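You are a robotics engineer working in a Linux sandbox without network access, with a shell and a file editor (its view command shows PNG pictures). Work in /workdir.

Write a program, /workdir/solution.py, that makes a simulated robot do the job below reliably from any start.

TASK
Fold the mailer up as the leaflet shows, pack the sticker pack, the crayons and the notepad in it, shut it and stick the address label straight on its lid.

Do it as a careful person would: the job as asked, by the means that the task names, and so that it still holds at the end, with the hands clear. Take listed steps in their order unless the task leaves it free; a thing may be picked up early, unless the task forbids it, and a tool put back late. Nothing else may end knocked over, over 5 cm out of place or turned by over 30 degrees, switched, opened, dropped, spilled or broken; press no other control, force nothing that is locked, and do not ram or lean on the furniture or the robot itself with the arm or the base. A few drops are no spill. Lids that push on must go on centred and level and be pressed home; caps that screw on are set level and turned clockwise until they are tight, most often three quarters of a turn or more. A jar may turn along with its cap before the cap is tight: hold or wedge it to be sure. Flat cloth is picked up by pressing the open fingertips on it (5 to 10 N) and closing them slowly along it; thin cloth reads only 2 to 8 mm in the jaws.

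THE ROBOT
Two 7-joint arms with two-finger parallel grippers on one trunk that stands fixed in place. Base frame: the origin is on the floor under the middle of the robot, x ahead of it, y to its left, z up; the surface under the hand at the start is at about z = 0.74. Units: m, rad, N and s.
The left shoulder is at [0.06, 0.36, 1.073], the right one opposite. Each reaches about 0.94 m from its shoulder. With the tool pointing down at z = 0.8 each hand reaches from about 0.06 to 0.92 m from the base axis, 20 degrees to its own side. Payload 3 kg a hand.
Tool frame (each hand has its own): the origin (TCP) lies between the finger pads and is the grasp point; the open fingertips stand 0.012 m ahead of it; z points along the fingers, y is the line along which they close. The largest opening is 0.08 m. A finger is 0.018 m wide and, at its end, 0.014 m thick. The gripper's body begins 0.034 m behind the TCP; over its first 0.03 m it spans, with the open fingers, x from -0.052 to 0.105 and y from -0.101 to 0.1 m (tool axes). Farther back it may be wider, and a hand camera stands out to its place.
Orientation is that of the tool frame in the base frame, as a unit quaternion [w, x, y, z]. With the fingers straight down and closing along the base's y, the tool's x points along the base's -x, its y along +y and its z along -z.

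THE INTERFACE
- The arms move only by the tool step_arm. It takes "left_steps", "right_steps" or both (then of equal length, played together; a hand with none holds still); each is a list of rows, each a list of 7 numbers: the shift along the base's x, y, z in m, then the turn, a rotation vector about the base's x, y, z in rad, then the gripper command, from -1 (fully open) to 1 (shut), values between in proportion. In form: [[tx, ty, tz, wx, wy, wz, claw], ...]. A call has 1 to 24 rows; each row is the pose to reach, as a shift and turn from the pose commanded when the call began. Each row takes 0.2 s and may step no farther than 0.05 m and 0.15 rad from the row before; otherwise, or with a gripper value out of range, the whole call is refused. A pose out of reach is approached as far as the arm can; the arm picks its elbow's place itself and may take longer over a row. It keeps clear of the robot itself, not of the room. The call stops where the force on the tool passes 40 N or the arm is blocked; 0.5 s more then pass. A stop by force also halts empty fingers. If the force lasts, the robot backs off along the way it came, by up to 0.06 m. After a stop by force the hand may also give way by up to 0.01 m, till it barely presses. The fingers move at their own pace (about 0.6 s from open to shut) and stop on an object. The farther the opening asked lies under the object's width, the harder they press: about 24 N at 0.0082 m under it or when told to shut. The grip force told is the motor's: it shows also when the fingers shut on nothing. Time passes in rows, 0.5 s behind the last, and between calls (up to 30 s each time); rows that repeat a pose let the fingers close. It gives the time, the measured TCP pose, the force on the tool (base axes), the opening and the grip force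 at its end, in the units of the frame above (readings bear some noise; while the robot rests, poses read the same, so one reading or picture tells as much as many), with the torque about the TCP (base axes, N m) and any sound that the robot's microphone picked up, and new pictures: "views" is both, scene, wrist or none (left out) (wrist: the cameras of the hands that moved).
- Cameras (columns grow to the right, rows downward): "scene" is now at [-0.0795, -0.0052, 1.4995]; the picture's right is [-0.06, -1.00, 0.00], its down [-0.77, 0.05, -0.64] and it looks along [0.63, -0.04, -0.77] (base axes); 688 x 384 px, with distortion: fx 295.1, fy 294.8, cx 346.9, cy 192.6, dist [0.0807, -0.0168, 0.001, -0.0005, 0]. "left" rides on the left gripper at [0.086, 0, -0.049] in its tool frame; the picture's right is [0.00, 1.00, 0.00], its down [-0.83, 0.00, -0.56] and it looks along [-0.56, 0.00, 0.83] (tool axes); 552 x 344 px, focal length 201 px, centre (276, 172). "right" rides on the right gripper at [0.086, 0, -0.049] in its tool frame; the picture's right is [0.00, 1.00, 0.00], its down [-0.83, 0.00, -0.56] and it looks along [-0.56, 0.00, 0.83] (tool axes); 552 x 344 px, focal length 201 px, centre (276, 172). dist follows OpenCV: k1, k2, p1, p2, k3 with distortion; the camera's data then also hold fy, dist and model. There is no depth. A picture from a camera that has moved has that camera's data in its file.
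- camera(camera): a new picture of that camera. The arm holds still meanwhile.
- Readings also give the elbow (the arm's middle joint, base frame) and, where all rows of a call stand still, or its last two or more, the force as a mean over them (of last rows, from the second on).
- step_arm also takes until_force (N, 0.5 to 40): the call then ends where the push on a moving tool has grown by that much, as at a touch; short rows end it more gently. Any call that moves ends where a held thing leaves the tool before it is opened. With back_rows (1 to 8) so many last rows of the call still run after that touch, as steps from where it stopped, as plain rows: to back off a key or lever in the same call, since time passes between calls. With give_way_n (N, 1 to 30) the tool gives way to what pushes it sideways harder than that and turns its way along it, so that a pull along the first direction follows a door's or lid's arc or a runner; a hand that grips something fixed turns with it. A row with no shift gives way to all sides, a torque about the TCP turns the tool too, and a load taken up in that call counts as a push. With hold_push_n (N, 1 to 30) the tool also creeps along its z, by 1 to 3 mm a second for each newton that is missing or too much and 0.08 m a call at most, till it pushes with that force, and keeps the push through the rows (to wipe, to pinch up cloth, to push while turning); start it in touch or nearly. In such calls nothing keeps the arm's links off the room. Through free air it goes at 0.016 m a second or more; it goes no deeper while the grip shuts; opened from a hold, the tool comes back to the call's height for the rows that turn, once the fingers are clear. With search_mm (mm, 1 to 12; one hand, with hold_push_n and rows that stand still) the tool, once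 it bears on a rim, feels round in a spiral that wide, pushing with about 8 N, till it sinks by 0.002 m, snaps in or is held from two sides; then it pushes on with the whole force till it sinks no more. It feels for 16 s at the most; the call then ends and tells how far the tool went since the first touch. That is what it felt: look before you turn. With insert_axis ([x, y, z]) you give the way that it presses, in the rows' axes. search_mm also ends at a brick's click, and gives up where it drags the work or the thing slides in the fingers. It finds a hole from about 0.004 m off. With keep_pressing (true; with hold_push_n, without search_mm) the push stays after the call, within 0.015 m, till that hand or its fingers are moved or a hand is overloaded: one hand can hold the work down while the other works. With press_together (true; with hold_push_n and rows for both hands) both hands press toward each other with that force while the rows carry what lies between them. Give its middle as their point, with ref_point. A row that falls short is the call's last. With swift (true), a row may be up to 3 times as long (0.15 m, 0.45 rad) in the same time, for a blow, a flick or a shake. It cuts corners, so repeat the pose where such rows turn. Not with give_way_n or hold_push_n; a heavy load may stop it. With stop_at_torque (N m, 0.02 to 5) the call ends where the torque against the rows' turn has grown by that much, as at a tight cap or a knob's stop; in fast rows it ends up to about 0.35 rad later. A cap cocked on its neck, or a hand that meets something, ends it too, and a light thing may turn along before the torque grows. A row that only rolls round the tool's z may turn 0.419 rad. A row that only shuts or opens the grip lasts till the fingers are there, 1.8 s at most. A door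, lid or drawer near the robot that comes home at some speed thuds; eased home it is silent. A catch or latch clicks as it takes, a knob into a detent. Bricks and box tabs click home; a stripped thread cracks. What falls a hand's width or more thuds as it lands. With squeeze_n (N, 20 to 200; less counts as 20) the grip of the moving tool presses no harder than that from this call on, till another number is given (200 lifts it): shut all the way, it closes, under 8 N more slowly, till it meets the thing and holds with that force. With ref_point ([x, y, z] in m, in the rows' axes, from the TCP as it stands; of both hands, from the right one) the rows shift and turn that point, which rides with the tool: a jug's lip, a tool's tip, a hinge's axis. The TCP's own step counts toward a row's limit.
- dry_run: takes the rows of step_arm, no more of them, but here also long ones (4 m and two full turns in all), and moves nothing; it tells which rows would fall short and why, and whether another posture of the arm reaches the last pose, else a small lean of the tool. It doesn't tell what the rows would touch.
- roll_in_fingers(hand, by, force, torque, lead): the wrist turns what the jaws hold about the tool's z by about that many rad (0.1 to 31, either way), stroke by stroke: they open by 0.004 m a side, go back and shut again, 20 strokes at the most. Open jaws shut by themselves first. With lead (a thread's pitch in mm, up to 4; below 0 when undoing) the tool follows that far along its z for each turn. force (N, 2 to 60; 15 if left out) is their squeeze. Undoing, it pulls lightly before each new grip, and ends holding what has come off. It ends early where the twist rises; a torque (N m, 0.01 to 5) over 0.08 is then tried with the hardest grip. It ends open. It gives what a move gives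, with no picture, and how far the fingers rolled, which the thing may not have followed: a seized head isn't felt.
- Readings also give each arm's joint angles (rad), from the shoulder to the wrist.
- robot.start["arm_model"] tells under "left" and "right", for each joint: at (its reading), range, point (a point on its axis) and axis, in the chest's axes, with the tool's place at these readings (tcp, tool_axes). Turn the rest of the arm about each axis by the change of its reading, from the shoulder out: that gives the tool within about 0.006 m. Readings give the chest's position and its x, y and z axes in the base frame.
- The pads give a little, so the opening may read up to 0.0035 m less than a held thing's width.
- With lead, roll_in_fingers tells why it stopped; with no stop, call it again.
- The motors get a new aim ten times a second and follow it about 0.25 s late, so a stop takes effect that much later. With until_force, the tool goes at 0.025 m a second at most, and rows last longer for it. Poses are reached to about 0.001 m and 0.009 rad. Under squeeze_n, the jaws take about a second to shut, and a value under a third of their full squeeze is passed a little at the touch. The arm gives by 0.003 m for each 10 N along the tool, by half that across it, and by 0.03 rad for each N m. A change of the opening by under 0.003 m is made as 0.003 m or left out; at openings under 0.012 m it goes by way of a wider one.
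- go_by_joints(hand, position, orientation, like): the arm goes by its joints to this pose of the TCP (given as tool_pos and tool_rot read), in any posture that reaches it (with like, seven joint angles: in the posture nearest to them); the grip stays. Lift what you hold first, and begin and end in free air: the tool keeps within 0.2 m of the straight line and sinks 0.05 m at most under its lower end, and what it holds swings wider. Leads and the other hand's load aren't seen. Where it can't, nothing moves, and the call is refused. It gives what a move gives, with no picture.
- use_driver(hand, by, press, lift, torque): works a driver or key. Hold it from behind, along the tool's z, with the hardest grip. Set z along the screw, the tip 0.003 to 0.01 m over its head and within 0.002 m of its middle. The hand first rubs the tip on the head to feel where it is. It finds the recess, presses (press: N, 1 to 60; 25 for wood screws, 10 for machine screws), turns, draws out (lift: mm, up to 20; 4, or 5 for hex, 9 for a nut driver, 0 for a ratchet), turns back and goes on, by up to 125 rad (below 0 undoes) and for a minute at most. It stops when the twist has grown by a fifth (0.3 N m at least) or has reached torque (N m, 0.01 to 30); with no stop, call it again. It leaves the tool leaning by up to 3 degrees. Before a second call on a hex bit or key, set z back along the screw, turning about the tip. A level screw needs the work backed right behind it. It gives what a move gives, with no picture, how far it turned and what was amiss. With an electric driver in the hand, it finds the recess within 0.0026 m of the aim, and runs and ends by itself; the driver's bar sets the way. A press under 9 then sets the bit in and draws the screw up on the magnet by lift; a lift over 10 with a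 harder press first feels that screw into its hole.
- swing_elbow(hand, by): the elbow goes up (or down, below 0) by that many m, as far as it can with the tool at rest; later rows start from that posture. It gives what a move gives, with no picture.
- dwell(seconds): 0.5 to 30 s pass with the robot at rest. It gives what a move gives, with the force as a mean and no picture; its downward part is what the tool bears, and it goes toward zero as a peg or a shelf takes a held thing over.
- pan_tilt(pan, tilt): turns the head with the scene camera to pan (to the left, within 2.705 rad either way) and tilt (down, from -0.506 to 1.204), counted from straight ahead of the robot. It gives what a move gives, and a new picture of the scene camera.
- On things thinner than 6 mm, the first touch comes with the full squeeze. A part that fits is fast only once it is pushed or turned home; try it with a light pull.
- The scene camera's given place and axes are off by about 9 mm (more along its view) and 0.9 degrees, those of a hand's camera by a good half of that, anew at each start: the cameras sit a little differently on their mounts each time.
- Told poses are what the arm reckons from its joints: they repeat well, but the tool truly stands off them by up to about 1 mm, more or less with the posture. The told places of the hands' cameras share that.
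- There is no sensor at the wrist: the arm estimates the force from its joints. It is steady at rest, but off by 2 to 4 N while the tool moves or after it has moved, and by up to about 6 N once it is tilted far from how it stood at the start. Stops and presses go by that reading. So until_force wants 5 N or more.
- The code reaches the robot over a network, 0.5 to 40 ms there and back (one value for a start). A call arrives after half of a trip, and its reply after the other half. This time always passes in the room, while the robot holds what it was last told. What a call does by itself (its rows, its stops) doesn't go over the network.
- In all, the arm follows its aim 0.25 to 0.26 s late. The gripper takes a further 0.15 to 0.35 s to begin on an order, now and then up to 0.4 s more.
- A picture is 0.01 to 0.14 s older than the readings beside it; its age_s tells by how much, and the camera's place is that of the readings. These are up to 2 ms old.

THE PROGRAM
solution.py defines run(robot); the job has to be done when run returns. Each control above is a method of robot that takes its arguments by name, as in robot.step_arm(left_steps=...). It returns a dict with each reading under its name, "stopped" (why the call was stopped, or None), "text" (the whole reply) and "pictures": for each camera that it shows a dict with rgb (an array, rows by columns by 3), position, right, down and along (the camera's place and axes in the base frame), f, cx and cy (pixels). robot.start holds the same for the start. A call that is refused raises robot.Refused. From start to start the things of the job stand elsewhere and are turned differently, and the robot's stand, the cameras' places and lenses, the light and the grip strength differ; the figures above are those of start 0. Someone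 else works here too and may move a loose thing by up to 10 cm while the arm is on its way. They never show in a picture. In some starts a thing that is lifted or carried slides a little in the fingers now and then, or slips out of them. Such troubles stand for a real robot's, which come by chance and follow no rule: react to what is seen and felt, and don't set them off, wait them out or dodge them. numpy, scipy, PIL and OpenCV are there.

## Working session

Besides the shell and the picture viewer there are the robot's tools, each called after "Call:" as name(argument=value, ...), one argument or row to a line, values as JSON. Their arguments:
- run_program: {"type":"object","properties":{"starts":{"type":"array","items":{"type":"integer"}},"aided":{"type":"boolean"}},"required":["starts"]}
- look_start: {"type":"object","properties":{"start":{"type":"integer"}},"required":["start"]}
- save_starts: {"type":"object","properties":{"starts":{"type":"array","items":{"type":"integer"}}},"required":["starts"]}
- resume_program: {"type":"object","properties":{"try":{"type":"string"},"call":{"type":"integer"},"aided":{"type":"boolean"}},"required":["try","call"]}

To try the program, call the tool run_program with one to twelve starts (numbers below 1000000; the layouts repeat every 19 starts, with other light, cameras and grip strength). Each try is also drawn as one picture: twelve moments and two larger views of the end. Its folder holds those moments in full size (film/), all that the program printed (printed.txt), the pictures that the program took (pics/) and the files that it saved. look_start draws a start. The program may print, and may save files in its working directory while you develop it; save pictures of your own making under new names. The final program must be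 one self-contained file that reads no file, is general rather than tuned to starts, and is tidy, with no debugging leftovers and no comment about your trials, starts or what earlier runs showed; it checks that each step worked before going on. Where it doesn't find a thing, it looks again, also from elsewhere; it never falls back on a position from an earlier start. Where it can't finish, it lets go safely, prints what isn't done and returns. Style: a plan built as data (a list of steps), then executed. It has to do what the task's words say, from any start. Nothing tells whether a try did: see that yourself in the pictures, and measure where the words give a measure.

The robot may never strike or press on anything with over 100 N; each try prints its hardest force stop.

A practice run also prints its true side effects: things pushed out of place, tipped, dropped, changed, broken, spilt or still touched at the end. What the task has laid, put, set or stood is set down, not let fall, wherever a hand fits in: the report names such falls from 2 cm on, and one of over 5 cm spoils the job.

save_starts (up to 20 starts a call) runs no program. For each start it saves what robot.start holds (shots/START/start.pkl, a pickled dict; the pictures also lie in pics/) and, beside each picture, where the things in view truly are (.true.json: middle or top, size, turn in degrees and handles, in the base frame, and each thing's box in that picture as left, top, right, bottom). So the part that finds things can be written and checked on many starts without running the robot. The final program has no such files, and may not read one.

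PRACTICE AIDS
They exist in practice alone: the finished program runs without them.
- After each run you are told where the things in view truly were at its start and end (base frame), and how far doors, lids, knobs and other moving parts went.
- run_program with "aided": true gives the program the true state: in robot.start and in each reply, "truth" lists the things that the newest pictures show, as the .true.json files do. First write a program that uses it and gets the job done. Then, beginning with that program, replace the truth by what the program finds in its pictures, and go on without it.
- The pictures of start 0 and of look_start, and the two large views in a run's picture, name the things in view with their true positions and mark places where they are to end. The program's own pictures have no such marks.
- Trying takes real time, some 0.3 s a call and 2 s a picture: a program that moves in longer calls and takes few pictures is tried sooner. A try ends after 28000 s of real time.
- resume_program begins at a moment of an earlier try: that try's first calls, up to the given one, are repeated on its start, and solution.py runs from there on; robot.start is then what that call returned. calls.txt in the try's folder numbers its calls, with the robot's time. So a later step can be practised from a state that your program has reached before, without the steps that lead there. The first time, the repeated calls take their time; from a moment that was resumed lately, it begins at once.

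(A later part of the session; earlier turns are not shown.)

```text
truly, at the end (base frame, m): address label middle [0.467, -0.055, 0.799], turned -93.0 degrees; order tray middle [0.556, 0.288, 0.745], turned 54.0 degrees; mailer right wall top middle [0.46, -0.133, 0.8], turned to 88.6 degrees (shut 90.0, open 0.0); mailer left wall top middle [0.469, 0.057, 0.8], turned to 84.0 degrees (shut 90.0, open 0.0); label feeder middle [0.642, -0.445, 0.777], turned -111.0 degrees; mailer right outer wall middle [0.46, -0.137, 0.771], turned to 89.5 degrees (shut 90.0, open 0.0); mailer left outer wall middle [0.469, 0.06, 0.771], turned to 89.5 degrees (shut 90.0, open 0.0); mailer right inner wall middle [0.46, -0.129, 0.771], turned to 90.7 degrees (shut 90.0, open 0.0); mailer left inner wall middle [0.469, 0.053, 0.772], turned to 95.2 degrees (shut 90.0, open 0.0); mailer lid middle [0.465, -0.038, 0.797], turned to 91.5 degrees (shut 90.0, open 0.0); mailer front wall middle [0.405, -0.035, 0.77], turned to 89.4 degrees (shut 90.0, open 0.0)
truly, parts that move: mailer right outer wall turns from 90 (shut) to 0 (open) degrees: -0 at the start, -0 to 90.4 on the way, 89.5 at the end; mailer right front ear turns from 90 (shut) to 0 (open) degrees: -0 at the start, -0.8 to 151.8 on the way, 89.5 at the end; mailer front wall turns from 90 (shut) to 0 (open) degrees: 0 at the start, -3.9 to 134.5 on the way, 89.4 at the end; mailer right wall top turns from 90 (shut) to 0 (open) degrees: 0 at the start, 0 to 99.2 on the way, 88.6 at the end; mailer right back ear turns from 90 (shut) to 0 (open) degrees: 0 at the start, -1.1 to 159.1 on the way, 89.5 at the end; mailer right inner wall turns from 90 (shut) to 0 (open) degrees: 0 at the start, 0 to 107 on the way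, 90.7 at the end; mailer back wall turns from 90 (shut) to 0 (open) degrees: -0 at the start, -1.1 to 141.3 on the way, 90.8 at the end; mailer left outer wall turns from 90 (shut) to 0 (open) degrees: -0 at the start, -0 to 90.4 on the way, 89.5 at the end

start 97: the program ran to its end; ended at 786 s after 586 calls; force stops 1, the hardest at 40 N; side effects: none; picture: runs/079_start97/film.png
truly, at the start (base frame, m): mailer middle [0.464, 0.003, 0.741], turned -77.0 degrees; sticker pack middle [0.5, 0.374, 0.752], turned 149.0 degrees; mailer inside top [0.467, 0.004, 0.743], turned -77.0 degrees; crayons middle [0.459, 0.306, 0.753], turned 151.0 degrees; notepad middle [0.541, 0.443, 0.752], turned 147.0 degrees; address label middle [0.512, -0.332, 0.815], turned -104.0 degrees; mailer right outer wall middle [0.492, -0.121, 0.741], turned to -0.0 degrees (shut 90.0, open 0.0); mailer right wall top middle [0.5, -0.152, 0.741], turned to 0.0 degrees (shut 90.0, open 0.0); mailer right front ear middle [0.406, -0.134, 0.741], turned to -0.0 degrees (shut 90.0, open 0.0); mailer right back ear middle [0.575, -0.095, 0.741], turned to 0.0 degrees (shut 90.0, open 0.0); mailer front wall middle [0.378, -0.016, 0.741], turned to 0.0 degrees (shut 90.0, open 0.0); mailer back wall middle [0.549, 0.023, 0.741], turned to -0.0 degrees (shut 90.0, open 0.0); mailer right inner wall middle [0.507, -0.183, 0.741], turned to 0.0 degrees (shut 90.0, open 0.0); mailer right lid wing middle [0.659, -0.062, 0.741], turned to 0.0 degrees (shut 90.0, open 0.0); mailer lid middle [0.633, 0.043, 0.741], turned to -0.0 degrees (shut 90.0, open 0.0); mailer left outer wall middle [0.435, 0.128, 0.741], turned to -0.0 degrees (shut 90.0, open 0.0)
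truly, at the end (base frame, m): address label middle [0.477, -0.018, 0.799], turned -88.0 degrees; label feeder middle [0.553, -0.342, 0.777], turned -104.0 degrees; order tray middle [0.501, 0.383, 0.745], turned 150.0 degrees; mailer left wall top middle [0.472, 0.095, 0.8], turned to 88.1 degrees (shut 90.0, open 0.0); mailer right wall top middle [0.476, -0.096, 0.8], turned to 89.6 degrees (shut 90.0, open 0.0); mailer left outer wall middle [0.472, 0.098, 0.771], turned to 89.5 degrees (shut 90.0, open 0.0); mailer right outer wall middle [0.476, -0.099, 0.771], turned to 89.5 degrees (shut 90.0, open 0.0); mailer left inner wall middle [0.472, 0.091, 0.771], turned to 91.2 degrees (shut 90.0, open 0.0); mailer right inner wall middle [0.476, -0.092, 0.771], turned to 89.7 degrees (shut 90.0, open 0.0); mailer lid middle [0.475, 0.0, 0.797], turned to 91.5 degrees (shut 90.0, open 0.0); mailer front wall middle [0.415, -0.002, 0.77], turned to 89.4 degrees (shut 90.0, open 0.0)
truly, parts that move: mailer right outer wall turns from 90 (shut) to 0 (open) degrees: -0 at the start, -0.3 to 90.4 on the way, 89.5 at the end; mailer right wall top turns from 90 (shut) to 0 (open) degrees: 0 at the start, -0.5 to 99.2 on the way, 89.6 at the end; mailer right front ear turns from 90 (shut) to 0 (open) degrees: -0 at the start, -0 to 150.6 on the way, 89.5 at the end; mailer right back ear turns from 90 (shut) to 0 (open) degrees: 0 at the start, -10.8 to 157.2 on the way, 89.5 at the end; mailer front wall turns from 90 (shut) to 0 (open) degrees: 0 at the start, -4.5 to 121.6 on the way, 89.4 at the end; mailer back wall turns from 90 (shut) to 0 (open) degrees: -0 at the start, -1.7 to 141.1 on the way, 90.8 at the end; mailer right inner wall turns from 90 (shut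) to 0 (open) degrees: 0 at the start, 0 to 104.6 on the way, 89.7 at the end; mailer right lid wing turns from 90 (shut) to 0 (open) degrees: 0 at the start, -8.6 to 167.3 on the way, 88.9 at the end

start 100: the program ran to its end; ended at 839 s after 631 calls; force stops 0; side effects: none; picture: runs/079_start100/film.png
truly, at the start (base frame, m): mailer middle [0.436, -0.17, 0.741], turned -72.0 degrees; sticker pack middle [0.489, 0.199, 0.752], turned -135.0 degrees; mailer inside top [0.44, -0.168, 0.743], turned -72.0 degrees; crayons middle [0.544, 0.143, 0.753], turned -134.0 degrees; notepad middle [0.432, 0.257, 0.752], turned -137.0 degrees; address label middle [0.475, -0.448, 0.815], turned -114.0 degrees; mailer right wall top middle [0.487, -0.321, 0.741], turned to 0.0 degrees (shut 90.0, open 0.0); mailer right outer wall middle [0.476, -0.291, 0.741], turned to -0.0 degrees (shut 90.0, open 0.0); mailer right inner wall middle [0.497, -0.352, 0.741], turned to 0.0 degrees (shut 90.0, open 0.0); mailer right back ear middle [0.557, -0.257, 0.741], turned to 0.0 degrees (shut 90.0, open 0.0); label feeder middle [0.512, -0.465, 0.777], turned -114.0 degrees; order tray middle [0.489, 0.198, 0.745], turned -135.0 degrees; mailer right front ear middle [0.392, -0.312, 0.741], turned to -0.0 degrees (shut 90.0, open 0.0); mailer right lid wing middle [0.637, -0.217, 0.741], turned to 0.0 degrees (shut 90.0, open 0.0); mailer back wall middle [0.52, -0.142, 0.741], turned to -0.0 degrees (shut 90.0, open 0.0); mailer front wall middle [0.353, -0.198, 0.741], turned to 0.0 degrees (shut 90.0, open 0.0)
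truly, at the end (base frame, m): address label middle [0.47, -0.072, 0.799], turned -87.0 degrees; label feeder middle [0.513, -0.465, 0.777], turned -114.0 degrees; order tray middle [0.496, 0.203, 0.745], turned -132.0 degrees; mailer right wall top middle [0.469, -0.154, 0.8], turned to 87.7 degrees (shut 90.0, open 0.0); mailer left wall top middle [0.461, 0.037, 0.8], turned to 86.3 degrees (shut 90.0, open 0.0); mailer right outer wall middle [0.469, -0.157, 0.771], turned to 89.5 degrees (shut 90.0, open 0.0); mailer left outer wall middle [0.461, 0.04, 0.771], turned to 89.5 degrees (shut 90.0, open 0.0); mailer right inner wall middle [0.469, -0.15, 0.771], turned to 91.6 degrees (shut 90.0, open 0.0); mailer left inner wall middle [0.461, 0.033, 0.771], turned to 93.0 degrees (shut 90.0, open 0.0); mailer lid middle [0.466, -0.058, 0.797], turned to 91.5 degrees (shut 90.0, open 0.0); mailer front wall middle [0.406, -0.061, 0.77], turned to 89.4 degrees (shut 90.0, open 0.0)
truly, parts that move: mailer right wall top turns from 90 (shut) to 0 (open) degrees: 0 at the start, 0 to 99.2 on the way, 87.7 at the end; mailer right outer wall turns from 90 (shut) to 0 (open) degrees: -0 at the start, -0.1 to 90.4 on the way, 89.5 at the end; mailer right inner wall turns from 90 (shut) to 0 (open) degrees: 0 at the start, 0 to 108.2 on the way, 91.6 at the end; mailer right back ear turns from 90 (shut) to 0 (open) degrees: 0 at the start, -1 to 159.1 on the way, 89.5 at the end; mailer right front ear turns from 90 (shut) to 0 (open) degrees: -0 at the start, -1.1 to 148.6 on the way, 89.5 at the end; mailer right lid wing turns from 90 (shut) to 0 (open) degrees: 0 at the start, -8.7 to 169.5 on the way, 89.2 at the end; mailer back wall turns from 90 (shut) to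 0 (open) degrees: -0 at the start, -0.9 to 141.1 on the way, 90.8 at the end; mailer front wall turns from 90 (shut) to 0 (open) degrees: 0 at the start, -3.8 to 134.7 on the way, 89.4 at the end

start 102: the program ran to its end; ended at 874 s after 637 calls; force stops 0; side effects: none; picture: runs/079_start102/film.png
truly, at the start (base frame, m): mailer middle [0.511, -0.109, 0.741], turned -101.0 degrees; sticker pack middle [0.568, 0.203, 0.752], turned 77.0 degrees; mailer inside top [0.515, -0.109, 0.743], turned -101.0 degrees; crayons middle [0.491, 0.22, 0.753], turned 79.0 degrees; notepad middle [0.648, 0.185, 0.752], turned 76.0 degrees; address label middle [0.579, -0.402, 0.815], turned -101.0 degrees; order tray middle [0.567, 0.203, 0.745], turned 77.0 degrees; mailer left inner wall middle [0.548, 0.08, 0.741], turned to 0.0 degrees (shut 90.0, open 0.0); mailer left wall top middle [0.541, 0.048, 0.741], turned to 0.0 degrees (shut 90.0, open 0.0); mailer right outer wall middle [0.487, -0.234, 0.741], turned to -0.0 degrees (shut 90.0, open 0.0); mailer left outer wall middle [0.535, 0.017, 0.741], turned to -0.0 degrees (shut 90.0, open 0.0); mailer left front ear middle [0.449, 0.027, 0.741], turned to -0.0 degrees (shut 90.0, open 0.0); mailer right wall top middle [0.481, -0.266, 0.741], turned to 0.0 degrees (shut 90.0, open 0.0); mailer right back ear middle [0.573, -0.244, 0.741], turned to 0.0 degrees (shut 90.0, open 0.0); mailer right inner wall middle [0.475, -0.297, 0.741], turned to 0.0 degrees (shut 90.0, open 0.0); mailer right front ear middle [0.403, -0.211, 0.741], turned to -0.0 degrees (shut 90.0, open 0.0)
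truly, at the end (base frame, m): address label middle [0.475, -0.026, 0.799], turned -88.0 degrees; label feeder middle [0.621, -0.41, 0.777], turned -101.0 degrees; order tray middle [0.568, 0.203, 0.745], turned 77.0 degrees; mailer right wall top middle [0.475, -0.106, 0.8], turned to 89.0 degrees (shut 90.0, open 0.0); mailer left wall top middle [0.468, 0.084, 0.8], turned to 85.0 degrees (shut 90.0, open 0.0); mailer right outer wall middle [0.475, -0.109, 0.771], turned to 89.5 degrees (shut 90.0, open 0.0); mailer left outer wall middle [0.468, 0.088, 0.771], turned to 89.5 degrees (shut 90.0, open 0.0); mailer right inner wall middle [0.475, -0.102, 0.771], turned to 90.3 degrees (shut 90.0, open 0.0); mailer left inner wall middle [0.469, 0.081, 0.772], turned to 94.2 degrees (shut 90.0, open 0.0); mailer lid middle [0.472, -0.011, 0.797], turned to 91.5 degrees (shut 90.0, open 0.0); mailer front wall middle [0.412, -0.013, 0.77], turned to 89.4 degrees (shut 90.0, open 0.0)
truly, parts that move: mailer left inner wall turns from 90 (shut) to 0 (open) degrees: 0 at the start, -0.1 to 110.4 on the way, 94.2 at the end; mailer left wall top turns from 90 (shut) to 0 (open) degrees: 0 at the start, 0 to 93.2 on the way, 85 at the end; mailer right outer wall turns from 90 (shut) to 0 (open) degrees: -0 at the start, -0 to 90.4 on the way, 89.5 at the end; mailer left outer wall turns from 90 (shut) to 0 (open) degrees: -0 at the start, -0 to 90.4 on the way, 89.5 at the end; mailer left front ear turns from 90 (shut) to 0 (open) degrees: -0 at the start, -0.5 to 150.7 on the way, 89.5 at the end; mailer right wall top turns from 90 (shut) to 0 (open) degrees: 0 at the start, -0.4 to 99.2 on the way, 89 at the end; mailer right back ear turns from 90 (shut) to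 0 (open) degrees: 0 at the start, -11.1 to 157.8 on the way, 89.5 at the end; mailer right inner wall turns from 90 (shut) to 0 (open) degrees: 0 at the start, 0 to 101.6 on the way, 90.3 at the end

start 109: the program ran to its end; ended at 828 s after 630 calls; force stops 0; side effects: none; picture: runs/079_start109/film.png
truly, at the start (base frame, m): mailer middle [0.426, -0.086, 0.741], turned -104.0 degrees; sticker pack middle [0.486, 0.303, 0.752], turned 119.0 degrees; mailer inside top [0.43, -0.087, 0.743], turned -104.0 degrees; crayons middle [0.416, 0.265, 0.753], turned 120.0 degrees; notepad middle [0.557, 0.342, 0.752], turned 117.0 degrees; address label middle [0.556, -0.342, 0.815], turned -84.0 degrees; label feeder middle [0.598, -0.337, 0.777], turned -84.0 degrees; mailer right lid wing middle [0.571, -0.233, 0.741], turned to 0.0 degrees (shut 90.0, open 0.0); order tray middle [0.485, 0.302, 0.745], turned 119.0 degrees; mailer lid middle [0.595, -0.128, 0.741], turned to -0.0 degrees (shut 90.0, open 0.0); mailer right back ear middle [0.481, -0.224, 0.741], turned to 0.0 degrees (shut 90.0, open 0.0); mailer tuck flap middle [0.676, -0.147, 0.741], turned to -0.0 degrees (shut 90.0, open 0.0); mailer back wall middle [0.512, -0.107, 0.741], turned to -0.0 degrees (shut 90.0, open 0.0); mailer left inner wall middle [0.472, 0.1, 0.741], turned to 0.0 degrees (shut 90.0, open 0.0); mailer right outer wall middle [0.395, -0.21, 0.741], turned to -0.0 degrees (shut 90.0, open 0.0); mailer right wall top middle [0.388, -0.241, 0.741], turned to 0.0 degrees (shut 90.0, open 0.0)
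truly, at the end (base frame, m): address label middle [0.457, -0.039, 0.799], turned -88.0 degrees; order tray middle [0.485, 0.302, 0.745], turned 119.0 degrees; label feeder middle [0.599, -0.337, 0.777], turned -84.0 degrees; mailer left wall top middle [0.45, 0.075, 0.8], turned to 85.9 degrees (shut 90.0, open 0.0); mailer right wall top middle [0.456, -0.115, 0.8], turned to 87.6 degrees (shut 90.0, open 0.0); mailer left outer wall middle [0.45, 0.078, 0.771], turned to 89.5 degrees (shut 90.0, open 0.0); mailer right outer wall middle [0.456, -0.119, 0.771], turned to 89.5 degrees (shut 90.0, open 0.0); mailer left inner wall middle [0.45, 0.071, 0.771], turned to 93.3 degrees (shut 90.0, open 0.0); mailer right inner wall middle [0.456, -0.112, 0.771], turned to 91.7 degrees (shut 90.0, open 0.0); mailer lid middle [0.454, -0.02, 0.797], turned to 91.5 degrees (shut 90.0, open 0.0); mailer front wall middle [0.394, -0.022, 0.77], turned to 89.3 degrees (shut 90.0, open 0.0)
truly, parts that move: mailer right lid wing turns from 90 (shut) to 0 (open) degrees: 0 at the start, -10.5 to 168.6 on the way, 89 at the end; mailer lid turns from 90 (shut) to 0 (open) degrees: -0 at the start, -8 to 91.5 on the way, 91.5 at the end; mailer right back ear turns from 90 (shut) to 0 (open) degrees: 0 at the start, -11.6 to 156.6 on the way, 89.5 at the end; mailer tuck flap turns from 90 (shut) to 0 (open) degrees: -0 at the start, -0.2 to 118.3 on the way, 88 at the end; mailer back wall turns from 90 (shut) to 0 (open) degrees: -0 at the start, -2.6 to 141.5 on the way, 90.8 at the end; mailer left inner wall turns from 90 (shut) to 0 (open) degrees: 0 at the start, -0.1 to 110 on the way, 93.3 at the end; mailer right outer wall turns from 90 (shut) to 0 (open) degrees: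 -0 at the start, -0.2 to 90.4 on the way, 89.5 at the end; mailer right wall top turns from 90 (shut) to 0 (open) degrees: 0 at the start, -0.4 to 99.4 on the way, 87.6 at the end
pack the notepad: the notepad is not between the fingers

start 111: the program ran to its end; ended at 782 s after 585 calls; force stops 0; side effects: none; picture: runs/079_start111/film.png
truly, at the start (base frame, m): mailer middle [0.455, -0.201, 0.741], turned -91.0 degrees; sticker pack middle [0.441, 0.264, 0.752], turned -33.0 degrees; mailer inside top [0.459, -0.202, 0.743], turned -91.0 degrees; crayons middle [0.484, 0.33, 0.753], turned -31.0 degrees; notepad middle [0.397, 0.196, 0.752], turned -35.0 degrees; address label middle [0.54, -0.442, 0.815], turned -118.0 degrees; mailer right back ear middle [0.539, -0.325, 0.741], turned to 0.0 degrees (shut 90.0, open 0.0); mailer back wall middle [0.543, -0.204, 0.741], turned to -0.0 degrees (shut 90.0, open 0.0); mailer right lid wing middle [0.628, -0.314, 0.741], turned to 0.0 degrees (shut 90.0, open 0.0); mailer right outer wall middle [0.452, -0.329, 0.741], turned to -0.0 degrees (shut 90.0, open 0.0); mailer lid middle [0.63, -0.206, 0.741], turned to -0.0 degrees (shut 90.0, open 0.0); mailer right wall top middle [0.451, -0.361, 0.741], turned to 0.0 degrees (shut 90.0, open 0.0); label feeder middle [0.577, -0.462, 0.777], turned -118.0 degrees; mailer right inner wall middle [0.45, -0.393, 0.741], turned to 0.0 degrees (shut 90.0, open 0.0); mailer tuck flap middle [0.712, -0.208, 0.741], turned to -0.0 degrees (shut 90.0, open 0.0); mailer right front ear middle [0.366, -0.32, 0.741], turned to -0.0 degrees (shut 90.0, open 0.0)
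truly, at the end (base frame, m): address label middle [0.479, -0.112, 0.799], turned -87.0 degrees; order tray middle [0.441, 0.265, 0.745], turned -33.0 degrees; label feeder middle [0.578, -0.462, 0.777], turned -118.0 degrees; mailer right wall top middle [0.478, -0.19, 0.8], turned to 89.3 degrees (shut 90.0, open 0.0); mailer right outer wall middle [0.478, -0.193, 0.771], turned to 89.5 degrees (shut 90.0, open 0.0); mailer right inner wall middle [0.478, -0.186, 0.771], turned to 90.0 degrees (shut 90.0, open 0.0); mailer left wall top middle [0.472, 0.001, 0.8], turned to 86.3 degrees (shut 90.0, open 0.0); mailer left outer wall middle [0.472, 0.004, 0.771], turned to 89.5 degrees (shut 90.0, open 0.0); mailer left inner wall middle [0.472, -0.003, 0.771], turned to 93.0 degrees (shut 90.0, open 0.0); mailer lid middle [0.476, -0.095, 0.797], turned to 91.5 degrees (shut 90.0, open 0.0); mailer front wall middle [0.416, -0.096, 0.77], turned to 89.4 degrees (shut 90.0, open 0.0)
truly, parts that move: mailer right back ear turns from 90 (shut) to 0 (open) degrees: 0 at the start, -12.5 to 159.6 on the way, 89.5 at the end; mailer back wall turns from 90 (shut) to 0 (open) degrees: -0 at the start, -1.3 to 141.9 on the way, 90.8 at the end; mailer right lid wing turns from 90 (shut) to 0 (open) degrees: 0 at the start, -1.3 to 168.6 on the way, 88.9 at the end; mailer right outer wall turns from 90 (shut) to 0 (open) degrees: -0 at the start, -0.1 to 90.4 on the way, 89.5 at the end; mailer lid turns from 90 (shut) to 0 (open) degrees: -0 at the start, -7.8 to 91.5 on the way, 91.5 at the end; mailer right wall top turns from 90 (shut) to 0 (open) degrees: 0 at the start, -0.5 to 99.3 on the way, 89.3 at the end; mailer right inner wall turns from 90 (shut) to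 0 (open) degrees: 0 at the start, 0 to 107.3 on the way, 90 at the end; mailer tuck flap turns from 90 (shut) to 0 (open) degrees: -0 at the start, -0.6 to 118.6 on the way, 88 at the end
```

```bash
cd /workdir && ls src && wc -l src/*.py && cat build.sh && cat src/a_core.py
```

```text
a_core.py
b_model.py
c_eyes.py
d_bench.py
e_job.py
f_plan.py
  280 src/a_core.py
   95 src/b_model.py
  305 src/c_eyes.py
  332 src/d_bench.py
  504 src/e_job.py
   82 src/f_plan.py
 1598 total
#!/bin/bash
# build.sh                      -> final program
# build.sh 'python args' [state.pkl] -> practice build: practise(robot, args)
cd /workdir; cat src/[a-f]_*.py > solution.py
if [ -n "$1" ]; then
  python3 - "$1" "$2" <<'PY'
import sys,re,base64
src=open('solution.py').read()
h=open('harness.py').read()
# let the plan's steps dispatch to the logging subclass
src=src.replace("return lambda job: method(job, *arguments)","return lambda job: getattr(job, method.__name__)(*arguments)").replace(", Job.locate)",", call(Job.locate))")
st=repr(base64.b64encode(open(sys.argv[2],'rb').read()).decode()) if sys.argv[2] else 'None'
extra=open('probe.py').read() if 'plan=' in sys.argv[1] else ''
open('solution.py','w').write(src+h+extra+f"\nSTATE={st}\ndef run(robot):\n    practise(robot,state=STATE,{sys.argv[1]})\n")
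if sys.argv[2]:
    import pickle,zlib; print('resume at call',pickle.loads(zlib.decompress(open(sys.argv[2],'rb').read()))['n'])
PY
fi
python3 -m py_compile solution.py && wc -l solution.py
"""Fold a mailer from its flat blank, pack it, shut it and label it."""
import re
from collections import namedtuple
from functools import partial

import cv2
import numpy as np
from scipy.ndimage import distance_transform_edt, grey_erosion, map_coordinates
from scipy.optimize import least_squares
from scipy.spatial.transform import Rotation

HANDS = ("left", "right")
OTHER = {"left": "right", "right": "left"}
SIDE = {"left": -1, "right": 1}
UP = np.array([0.0, 0.0, 1.0])
TABLE = 0.74                # m above the floor
FINGERTIP = 12.0            # mm ahead of the TCP
PALM = -34.0                # mm ahead of the TCP
WIDEST = 80.0               # mm between the open pads
GIVE = 0.3                  # mm that an arm yields for each newton
TOUCH = 1.7                 # mm a row at which fingers come down on something hard
TWIST_FROM = {"left": -250.0, "right": -110.0}   # where each wrist's full turn begins, degrees
ELBOW_ROOM = {"left": 0.44, "right": 0.5}        # m that an elbow may stand out to its side
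ELBOW_SWING = 15.0          # degrees that an elbow may swing in toward the other arm

Pose = namedtuple("Pose", "place axes gap")


class Trouble(Exception):
    """A step did not come out as it should."""


# ---------------------------------------------------------------- geometry

def turn(axis, degrees):
    return cv2.Rodrigues(np.asarray(axis, float) / np.linalg.norm(axis) * np.radians(degrees))[0]


def heading(degrees):
    return np.array([np.cos(np.radians(degrees)), np.sin(np.radians(degrees)), 0.0])


def span(start, end, step):
    return np.linspace(start, end, int(np.ceil(abs(end - start) / step)) + 1)


def wrap(degrees, period=360.0):
    return (degrees + period / 2) % period - period / 2


def angle_between(axes_a, axes_b):
    return np.linalg.norm(Rotation.from_matrix(axes_b @ axes_a.T).as_rotvec())


def attitude(camera, lean=0.0, toward=0.0):
    """Tool axes: fingers down, camera to the given side, then the hand leant over by `lean`."""
    return turn(heading(toward + 90), lean) @ turn(UP, camera) @ np.diag([1.0, -1.0, -1.0])


def tilt_and_twist(hand, axes):
    """Splits tool axes into a lean and a twist that lies in this wrist's range."""
    normal = np.cross(-UP, axes[:, 2])
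    size = np.linalg.norm(normal)
    tilt = normal / size * np.arctan2(size, -axes[2, 2]) if size > 1e-9 else np.zeros(3)
    camera = Rotation.from_rotvec(-tilt).apply(axes[:, 0])
    twist = np.degrees(np.arctan2(camera[1], camera[0])) - 180
    return tilt, (twist - TWIST_FROM[hand]) % 360 + TWIST_FROM[hand]


def between(hand, start, end, share):
    """The pose that share of the way from start to end, never through the wrist's dead angle."""
    (tilt_a, twist_a), (tilt_b, twist_b) = (tilt_and_twist(hand, p.axes) for p in (start, end))
    tilt = Rotation.from_rotvec(tilt_a + (tilt_b - tilt_a) * share).as_matrix()
    return Pose(start.place + (end.place - start.place) * share,
                tilt @ attitude(180 + twist_a + (twist_b - twist_a) * share),
                start.gap + (end.gap - start.gap) * share)


class Frame:
    """Millimetre coordinates on the table. With side -1, X is mirrored: one recipe serves both hands."""

    def __init__(self, origin, yaw, side=1):
        self.origin, self.yaw, self.side = np.array(origin, float), float(yaw), side
        self.axes = turn(UP, yaw) @ np.diag([side, 1.0, 1.0])

    def of(self, hand):
        """The same frame with X running out to that hand's side."""
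        return Frame(self.origin, self.yaw, SIDE[hand])

    def moved(self, dx, dy, degrees=0.0):
        """The frame shifted by so many mm along the base's x and y, and turned."""
        return Frame(self.origin + (dx / 1000, dy / 1000, 0), self.yaw + degrees, self.side)

    def sloped(self, degrees):
        """The frame with its Y running downhill by that much."""
        frame = Frame(self.origin, self.yaw, self.side)
        frame.axes = self.axes @ turn((1, 0, 0), -degrees)
        return frame

    def world(self, point):
        return self.origin + np.asarray(point, float) @ self.axes.T / 1000

    def local(self, point):
        return (np.asarray(point, float) - self.origin) @ self.axes * 1000

    def pose(self, at, axes, gap=0.0, point=(0.0, 0.0, FINGERTIP)):
        """The pose that brings `point` of the tool (mm, tool axes) to `at`."""
        place = self.world(np.asarray(at, float) - axes @ np.asarray(point, float))
        return Pose(place, self.axes @ axes @ np.diag([1.0, self.side, 1.0]), float(gap))


def shifted(pose, millimetres):
    return pose._replace(place=pose.place + np.asarray(millimetres) / 1000)


def raised(pose, millimetres):
    return shifted(pose, UP * millimetres)


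def drawn_back(pose, millimetres):
    return shifted(pose, -pose.axes[:, 2] * millimetres)


def opened(pose, gap):
    return pose._replace(gap=float(gap))


def leading_corner(axes, direction, gap=0.0):
    """The point of the fingertips (tool axes) that lies farthest in a direction."""
    along = np.asarray(direction, float) @ axes
    soft = np.clip(along[:2] / 0.25, -1, 1)
    return np.array([9.0 * soft[0], (14.0 + gap / 2) * soft[1], FINGERTIP])


# ---------------------------------------------------------------- arms

class Chain:
    """An arm's joints, for watching its posture."""

    def __init__(self, hand, model, chest):
        self.side = SIDE[hand]
        self.at, self.range, self.axes = (np.array(model[key]) for key in ("at", "range", "axis"))
        self.points = np.array([*model["point"], model["tcp"]]) + chest
        self.tool = Rotation.from_matrix(np.transpose(model["tool_axes"])).as_matrix()

    def links(self, joints):
        """A point on each joint's axis and the TCP, the joints' axes, and the tool's axes."""
        points, axes, tool = self.points.copy(), self.axes.copy(), self.tool
        for k, change in enumerate(joints - self.at):
            rotation = turn(axes[k], np.degrees(change))
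            points[k:], axes[k:] = (points[k:] - points[k]) @ rotation.T + points[k], axes[k:] @ rotation.T
            tool = rotation @ tool
        return points, axes, tool

    def swing(self, joints):
        """How many degrees the elbow stands outward of its highest place."""
        shoulder, elbow, wrist = self.links(joints)[0][[1, 3, 5]]
        outward = np.cross(wrist - shoulder, UP)
        upward = np.cross(outward, wrist - shoulder) / np.linalg.norm(wrist - shoulder)
        return np.degrees(np.arctan2(self.side * (elbow - shoulder) @ outward, (elbow - shoulder) @ upward))


class Arms:
    """Moves the hands through lists of poses and keeps the latest readings."""

    def __init__(self, robot):
        self.robot, self.reply = robot, robot.start
        self.aim = {hand: self.measured(hand) for hand in HANDS}
        self.clicks = 0
        self.chains = {hand: Chain(hand, robot.start["arm_model"][hand], robot.start["chest position"])
                       for hand in HANDS}

    def measured(self, hand):
        axes = Rotation.from_quat(np.roll(self.reply[hand + "_tool_rot"], -1)).as_matrix()
        return Pose(np.array(self.reply[hand + "_tool_pos"]), axes, min(self.opening(hand), WIDEST))

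    def opening(self, hand):
        return max(0.0, 1000 * self.reply[hand + "_opening"])

    def grip_force(self, hand):
        return self.reply[hand + "_grip_force"]

    def tip(self, hand):
        pose = self.measured(hand)
        return pose.place + pose.axes[:, 2] * FINGERTIP / 1000

    def wound_up(self, hand):
        """Whether the upper arm or the forearm is rolled far from its rest."""
        return np.abs(np.array(self.reply[hand + "_joint angles"])[[2, 4]]).max() > 0.35

    def _rows(self, routes, pace, swing):
        rows = {hand: [self.aim[hand]] for hand in routes}
        for leg in range(max(map(len, routes.values()))):
            ends = {hand: (rows[hand][-1], route[min(leg, len(route) - 1)]) for hand, route in routes.items()}
            count = 1
            for hand, (start, end) in ends.items():
                samples = [between(hand, start, end, share).axes for share in np.linspace(0, 1, 9)]
                angle = 8 * max(angle_between(a, b) for a, b in zip(samples, samples[1:]))
                length = 1000 * np.linalg.norm(end.place - start.place)
                count = max(count, int(np.ceil(max(length / pace, angle / swing) - 1e-6)))
            for hand, (start, end) in ends.items():
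                rows[hand] += [between(hand, start, end, (k + 1) / count) for k in range(count)]
        return {hand: poses[1:] for hand, poses in rows.items()}

    def move(self, routes, pace=40.0, swing=0.13, rest=0, may_stop=False, **options):
        """Plays each hand's list of poses, at most `pace` mm a row. Tells whether it ran to the end."""
        resting = {hand: [pose] for hand, pose in self.aim.items() if hand not in routes}
        rows = {hand: poses + poses[-1:] * rest for hand, poses in self._rows(routes, pace, swing).items()}
        way = {hand: [self.aim[hand], *poses] for hand, poses in rows.items()}
        while any(rows.values()):
            count = min(self._rows_in_call(hand, poses) for hand, poses in rows.items())
            stop = self._call({hand: poses[:count] for hand, poses in rows.items()}, **options)
            lost = re.search(r"row (\d+) \((left|right) hand.*left the tool", stop)
            sprang = lost and self.aim[lost[2]].gap     # card that springs away from half-open fingers passes for a lost load
            if stop and resting:
                self._call(self._rows(resting, TOUCH, swing))     # a stop also takes the other hand's push away
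            if stop and not (sprang or may_stop):
                self._retrace(way, pace, swing)
                raise Trouble("a move was stopped: " + stop)
            if stop and not sprang:
                return False
            if sprang:
                rows = self._rows({hand: poses[int(lost[1]):] for hand, poses in rows.items()}, pace, swing)
            else:
                rows = {hand: poses[count:] for hand, poses in rows.items()}
            self._mind_elbows(routes)
        return True

    def _retrace(self, way, pace, swing):
        """Takes the hands back through the poses by which they have come."""
        apart = sum(np.linalg.norm([pose.place - self.aim[hand].place for pose in poses], axis=1) for hand, poses in way.items())
        self.move({hand: poses[apart.argmin()::-1] for hand, poses in way.items()}, pace, swing, may_stop=True)

    def _call(self, rows, **options):
        """Plays the rows in one call and tells why it stopped, if it did."""
        steps = {hand + "_steps": [self._step(hand, pose) for pose in poses] for hand, poses in rows.items()}
        self.reply = self.robot.step_arm(**steps, **options)
        self.clicks += self.reply["text"].partition("heard:")[2].partition("\n")[0].count("click")
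        self.aim.update({hand: poses[-1] for hand, poses in rows.items()})
        short = any(np.linalg.norm(self.measured(hand).place - self.aim[hand].place) > 0.02 for hand in rows)
        stop = self.reply["stopped"] or "it fell short" * short
        if stop:
            self.aim = {hand: opened(self.measured(hand), pose.gap) for hand, pose in self.aim.items()}
        return stop

    def _mind_elbows(self, hands):
        for hand in hands:
            strayed = self.chains[hand].swing(np.array(self.reply[hand + "_joint angles"])) < -ELBOW_SWING
            if strayed or abs(self.reply[hand + "_elbow"][1]) > ELBOW_ROOM[hand]:
                self.reply = self.robot.swing_elbow(hand=hand, by=0.1)

    def _rows_in_call(self, hand, poses):
        """An elbow wanders as the hand turns, so a call ends once the hand has turned some way."""
        turned = [angle_between(self.aim[hand].axes, pose.axes) for pose in poses[:24]]
        return next((k for k, angle in enumerate(turned) if angle > max(0.45, turned[0])), len(turned))

    def _step(self, hand, pose):
        aim = self.aim[hand]
        rotation = Rotation.from_matrix(pose.axes @ aim.axes.T).as_rotvec()
        return [float(v) for v in (*(pose.place - aim.place), *rotation, np.clip(1 - 2 * pose.gap / WIDEST, -1, 1))]

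    def go(self, hand, *poses, **options):
        return self.move({hand: list(poses)}, **options)

    def grip(self, hand, gap, **options):
        """Opens or shuts the fingers where they stand and gives the opening that they reach."""
        self.go(hand, opened(self.aim[hand], gap), rest=2, **options)
        return self.opening(hand)

    def take_posture(self, hand, joints, pose=None):
        """Goes by the joints to a pose, by default the present one, in the posture nearest to `joints`."""
        aim = self.aim[hand] = opened(pose or self.aim[hand], self.aim[hand].gap)
        orientation = np.roll(Rotation.from_matrix(aim.axes).as_quat(), 1)
        self.reply = self.robot.go_by_joints(hand=hand, position=aim.place.tolist(),
                                             orientation=orientation.tolist(), like=list(joints))

    def wait(self, seconds):
        while seconds > 0:
            self.reply = self.robot.dwell(seconds=float(np.clip(seconds, 0.5, 30)))
            seconds -= 30
```

```bash
cd /workdir && cat src/b_model.py
```

```text
# ---------------------------------------------------------------- the blank

CARD = 3.0
SPRUNG, LATCHED = (56, 48, 62), (90, 84, 96)     # a rolled side's three bends without and with its tabs in
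SHUT = {"lid": 90.0, "tuck flap": 90.0}
Rim = namedtuple("Rim", "numbers points outward")


class Panel:
    """A convex piece of the blank. It hangs on its parent by a crease through `pivot` and points `outward`."""

    def __init__(self, parent, pivot, outward, outline):
        self.parent, self.pivot, self.outward = parent, np.array(pivot, float), outward
        self.outline = cv2.convexHull(np.float32(outline))[:, 0].astype(float)
        self.sides = np.roll(self.outline, -1, axis=0) - self.outline
        normals = self.sides[:, ::-1] * (1, -1) / np.linalg.norm(self.sides, axis=1, keepdims=True)
        self.bounds = normals, (normals * self.outline).sum(1)


def _flap(parent, pivot, outward, half_outline):
    """A flap that is symmetric about its middle; the outline is given as (along the crease, outward)."""
    across, out = heading(outward - 90)[:2], heading(outward)[:2]
    return Panel(parent, pivot, outward, [pivot + s * a * across + b * out for a, b in half_outline for s in (1, -1)])


def _blank():
    """The panels in the blank's frame: X to the right, Y toward the lid, origin in the middle of the base."""
    panels = {
        "base": _flap(None, (0, 59.0), -90, [(98.3, 0), (98.3, 118)]),
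        "front wall": _flap("base", (0, -59.0), -90, [(94.8, 0), (94.8, 58)]),
        "back wall": _flap("base", (0, 59.0), 90, [(94.8, 0), (94.8, 58.1)]),
        "lid": _flap("back wall", (0, 117.1), 90, [(88, 0), (88, 114.6)]),
        "tuck flap": _flap("lid", (0, 231.7), 90, [(83, 0), (83, 33), (77.5, 43.5), (70, 49), (61, 51.3)]),
    }
    ear = np.array([(94.8, 61.7), (146, 61.7), (150, 66), (150, 99), (125.5, 112.7), (94.8, 115)])
    wing = np.array([(87, 117.5), (94, 119), (105.5, 126), (117.5, 137.5), (128.5, 153), (136, 167.5), (136, 207.5), (87, 225)])
    for hand, s in SIDE.items():
        out = 90 - 90 * s
        panels.update({
            hand + " front ear": Panel("front wall", (94.8 * s, -88), out, ear * (s, -1)),
            hand + " back ear": Panel("back wall", (94.8 * s, 88), out, ear * (s, 1)),
            hand + " lid wing": Panel("lid", (87.0 * s, 170), out, wing * (s, 1)),
            hand + " outer wall": _flap("base", (98.3 * s, 0), out, [(60, 0), (60, 58.1)]),
            hand + " wall top": _flap(hand + " outer wall", (156.4 * s, 0), out, [(56, 0), (56, 6.7)]),
            hand + " inner wall": _flap(hand + " wall top", (163.1 * s, 0), out, [(56, 0), (53.2, 55.6)]),
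        })
    return panels


def _rim():
    """Points every few mm along the sides of all panels."""
    rows = [(number, corner + side * (k + 0.5) / count, normal)
            for number, panel in enumerate(PANELS.values())
            for corner, side, normal in zip(panel.outline, panel.sides, panel.bounds[0])
            for count in [int(np.linalg.norm(side) / 7)] for k in range(count)]
    return Rim(*map(np.array, zip(*rows)))


PANELS = _blank()
RIM = _rim()
SPOTS = RIM.numbers[::4], np.column_stack([RIM.points - 5 * RIM.outward, np.full(len(RIM.points), CARD / 2)])[::4]


def lineage(name):
    """A panel and all those that it hangs on."""
    return [name] + lineage(PANELS[name].parent) if name else []


def side_bends(hand, state):
    return {f"{hand} {name}": angle for name, angle in zip(("outer wall", "wall top", "inner wall"), state)}


def possible_bends(name):
    """The ways in which a crease may stand; the three creases of a side go together, and so do lid and tuck flap."""
    if name == "tuck flap":
        return [{"lid": float(lid), name: flap} for lid in span(0, 72, 6) for flap in (0.0, 30.0, 55.0)] + [dict(SHUT)]
    if "outer wall" in name:
        return [side_bends(name.split()[0], state) for state in ((0, 0, 0), (20, 0, 0), (40, 0, 0), SPRUNG, LATCHED)]
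    return [{name: float(angle)} for angle in span(0, {"base": 36, "lid": 90}.get(name, 102), 6)]


def fold(angles):
    """For each panel the rotation and shift that take its flat coordinates to the folded ones.

    The base's own angle is how far the mailer has rocked back over its rear crease.
    """
    placed = {}
    for name, panel in PANELS.items():
        pivot = np.array([*panel.pivot, CARD / 2])
        own = turn(heading(panel.outward - 90), angles.get(name, 0.0))
        axes, shift = placed.get(panel.parent, (np.eye(3), np.zeros(3)))
        placed[name] = (axes @ own, shift + axes @ (pivot - own @ pivot))
    return placed
```

```bash
cd /workdir && grep -B1 'TROUBLE\|FALSE\|FAILED\|REFUSED' runs/079*/log.txt | cut -c1-260 | head -40; grep 'END\|PUSHED' runs/079*/log.txt | cut -c1-260 | head -40
```

```text
runs/079_start109/log.txt-  notepad err 2,2,-8 y0
runs/079_start109/log.txt:  TROUBLE the notepad is not between the fingers
--
runs/079_start86/log.txt-  crayons err 2,-2,-9 y1
runs/079_start86/log.txt:  TROUBLE the crayons is not between the fingers
runs/079_start100/log.txt:  #201 t=307 at 0.550,-0.162,-15 [0.95] BW:73 L:9 || M[-0,-0,1 y0.2 t0] PUSHED order tray 7,5 BW=73 FW=90 L=9 RBE=84 RFE=78
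runs/079_start100/log.txt:END call 631 t=839 []
runs/079_start102/log.txt:END call 637 t=874 []
runs/079_start109/log.txt:END call 630 t=828 []
runs/079_start111/log.txt:END call 585 t=782 []
runs/079_start77/log.txt:END call 590 t=762 []
runs/079_start82/log.txt:END call 587 t=780 []
runs/079_start85/log.txt:END call 590 t=786 []
runs/079_start86/log.txt:END call 598 t=786 []
runs/079_start87/log.txt:END call 583 t=774 []
runs/079_start89/log.txt:END call 611 t=806 []
runs/079_start94/log.txt:END call 597 t=796 []
runs/079_start97/log.txt:  #172 t=265 at 0.424,0.031,-10 [0.86] BW:72 L:12 || M[0,1,1 y-0.1 t0] PUSHED order tray 2,10 bw~73 RBE=83
runs/079_start97/log.txt:END call 586 t=786 []
```

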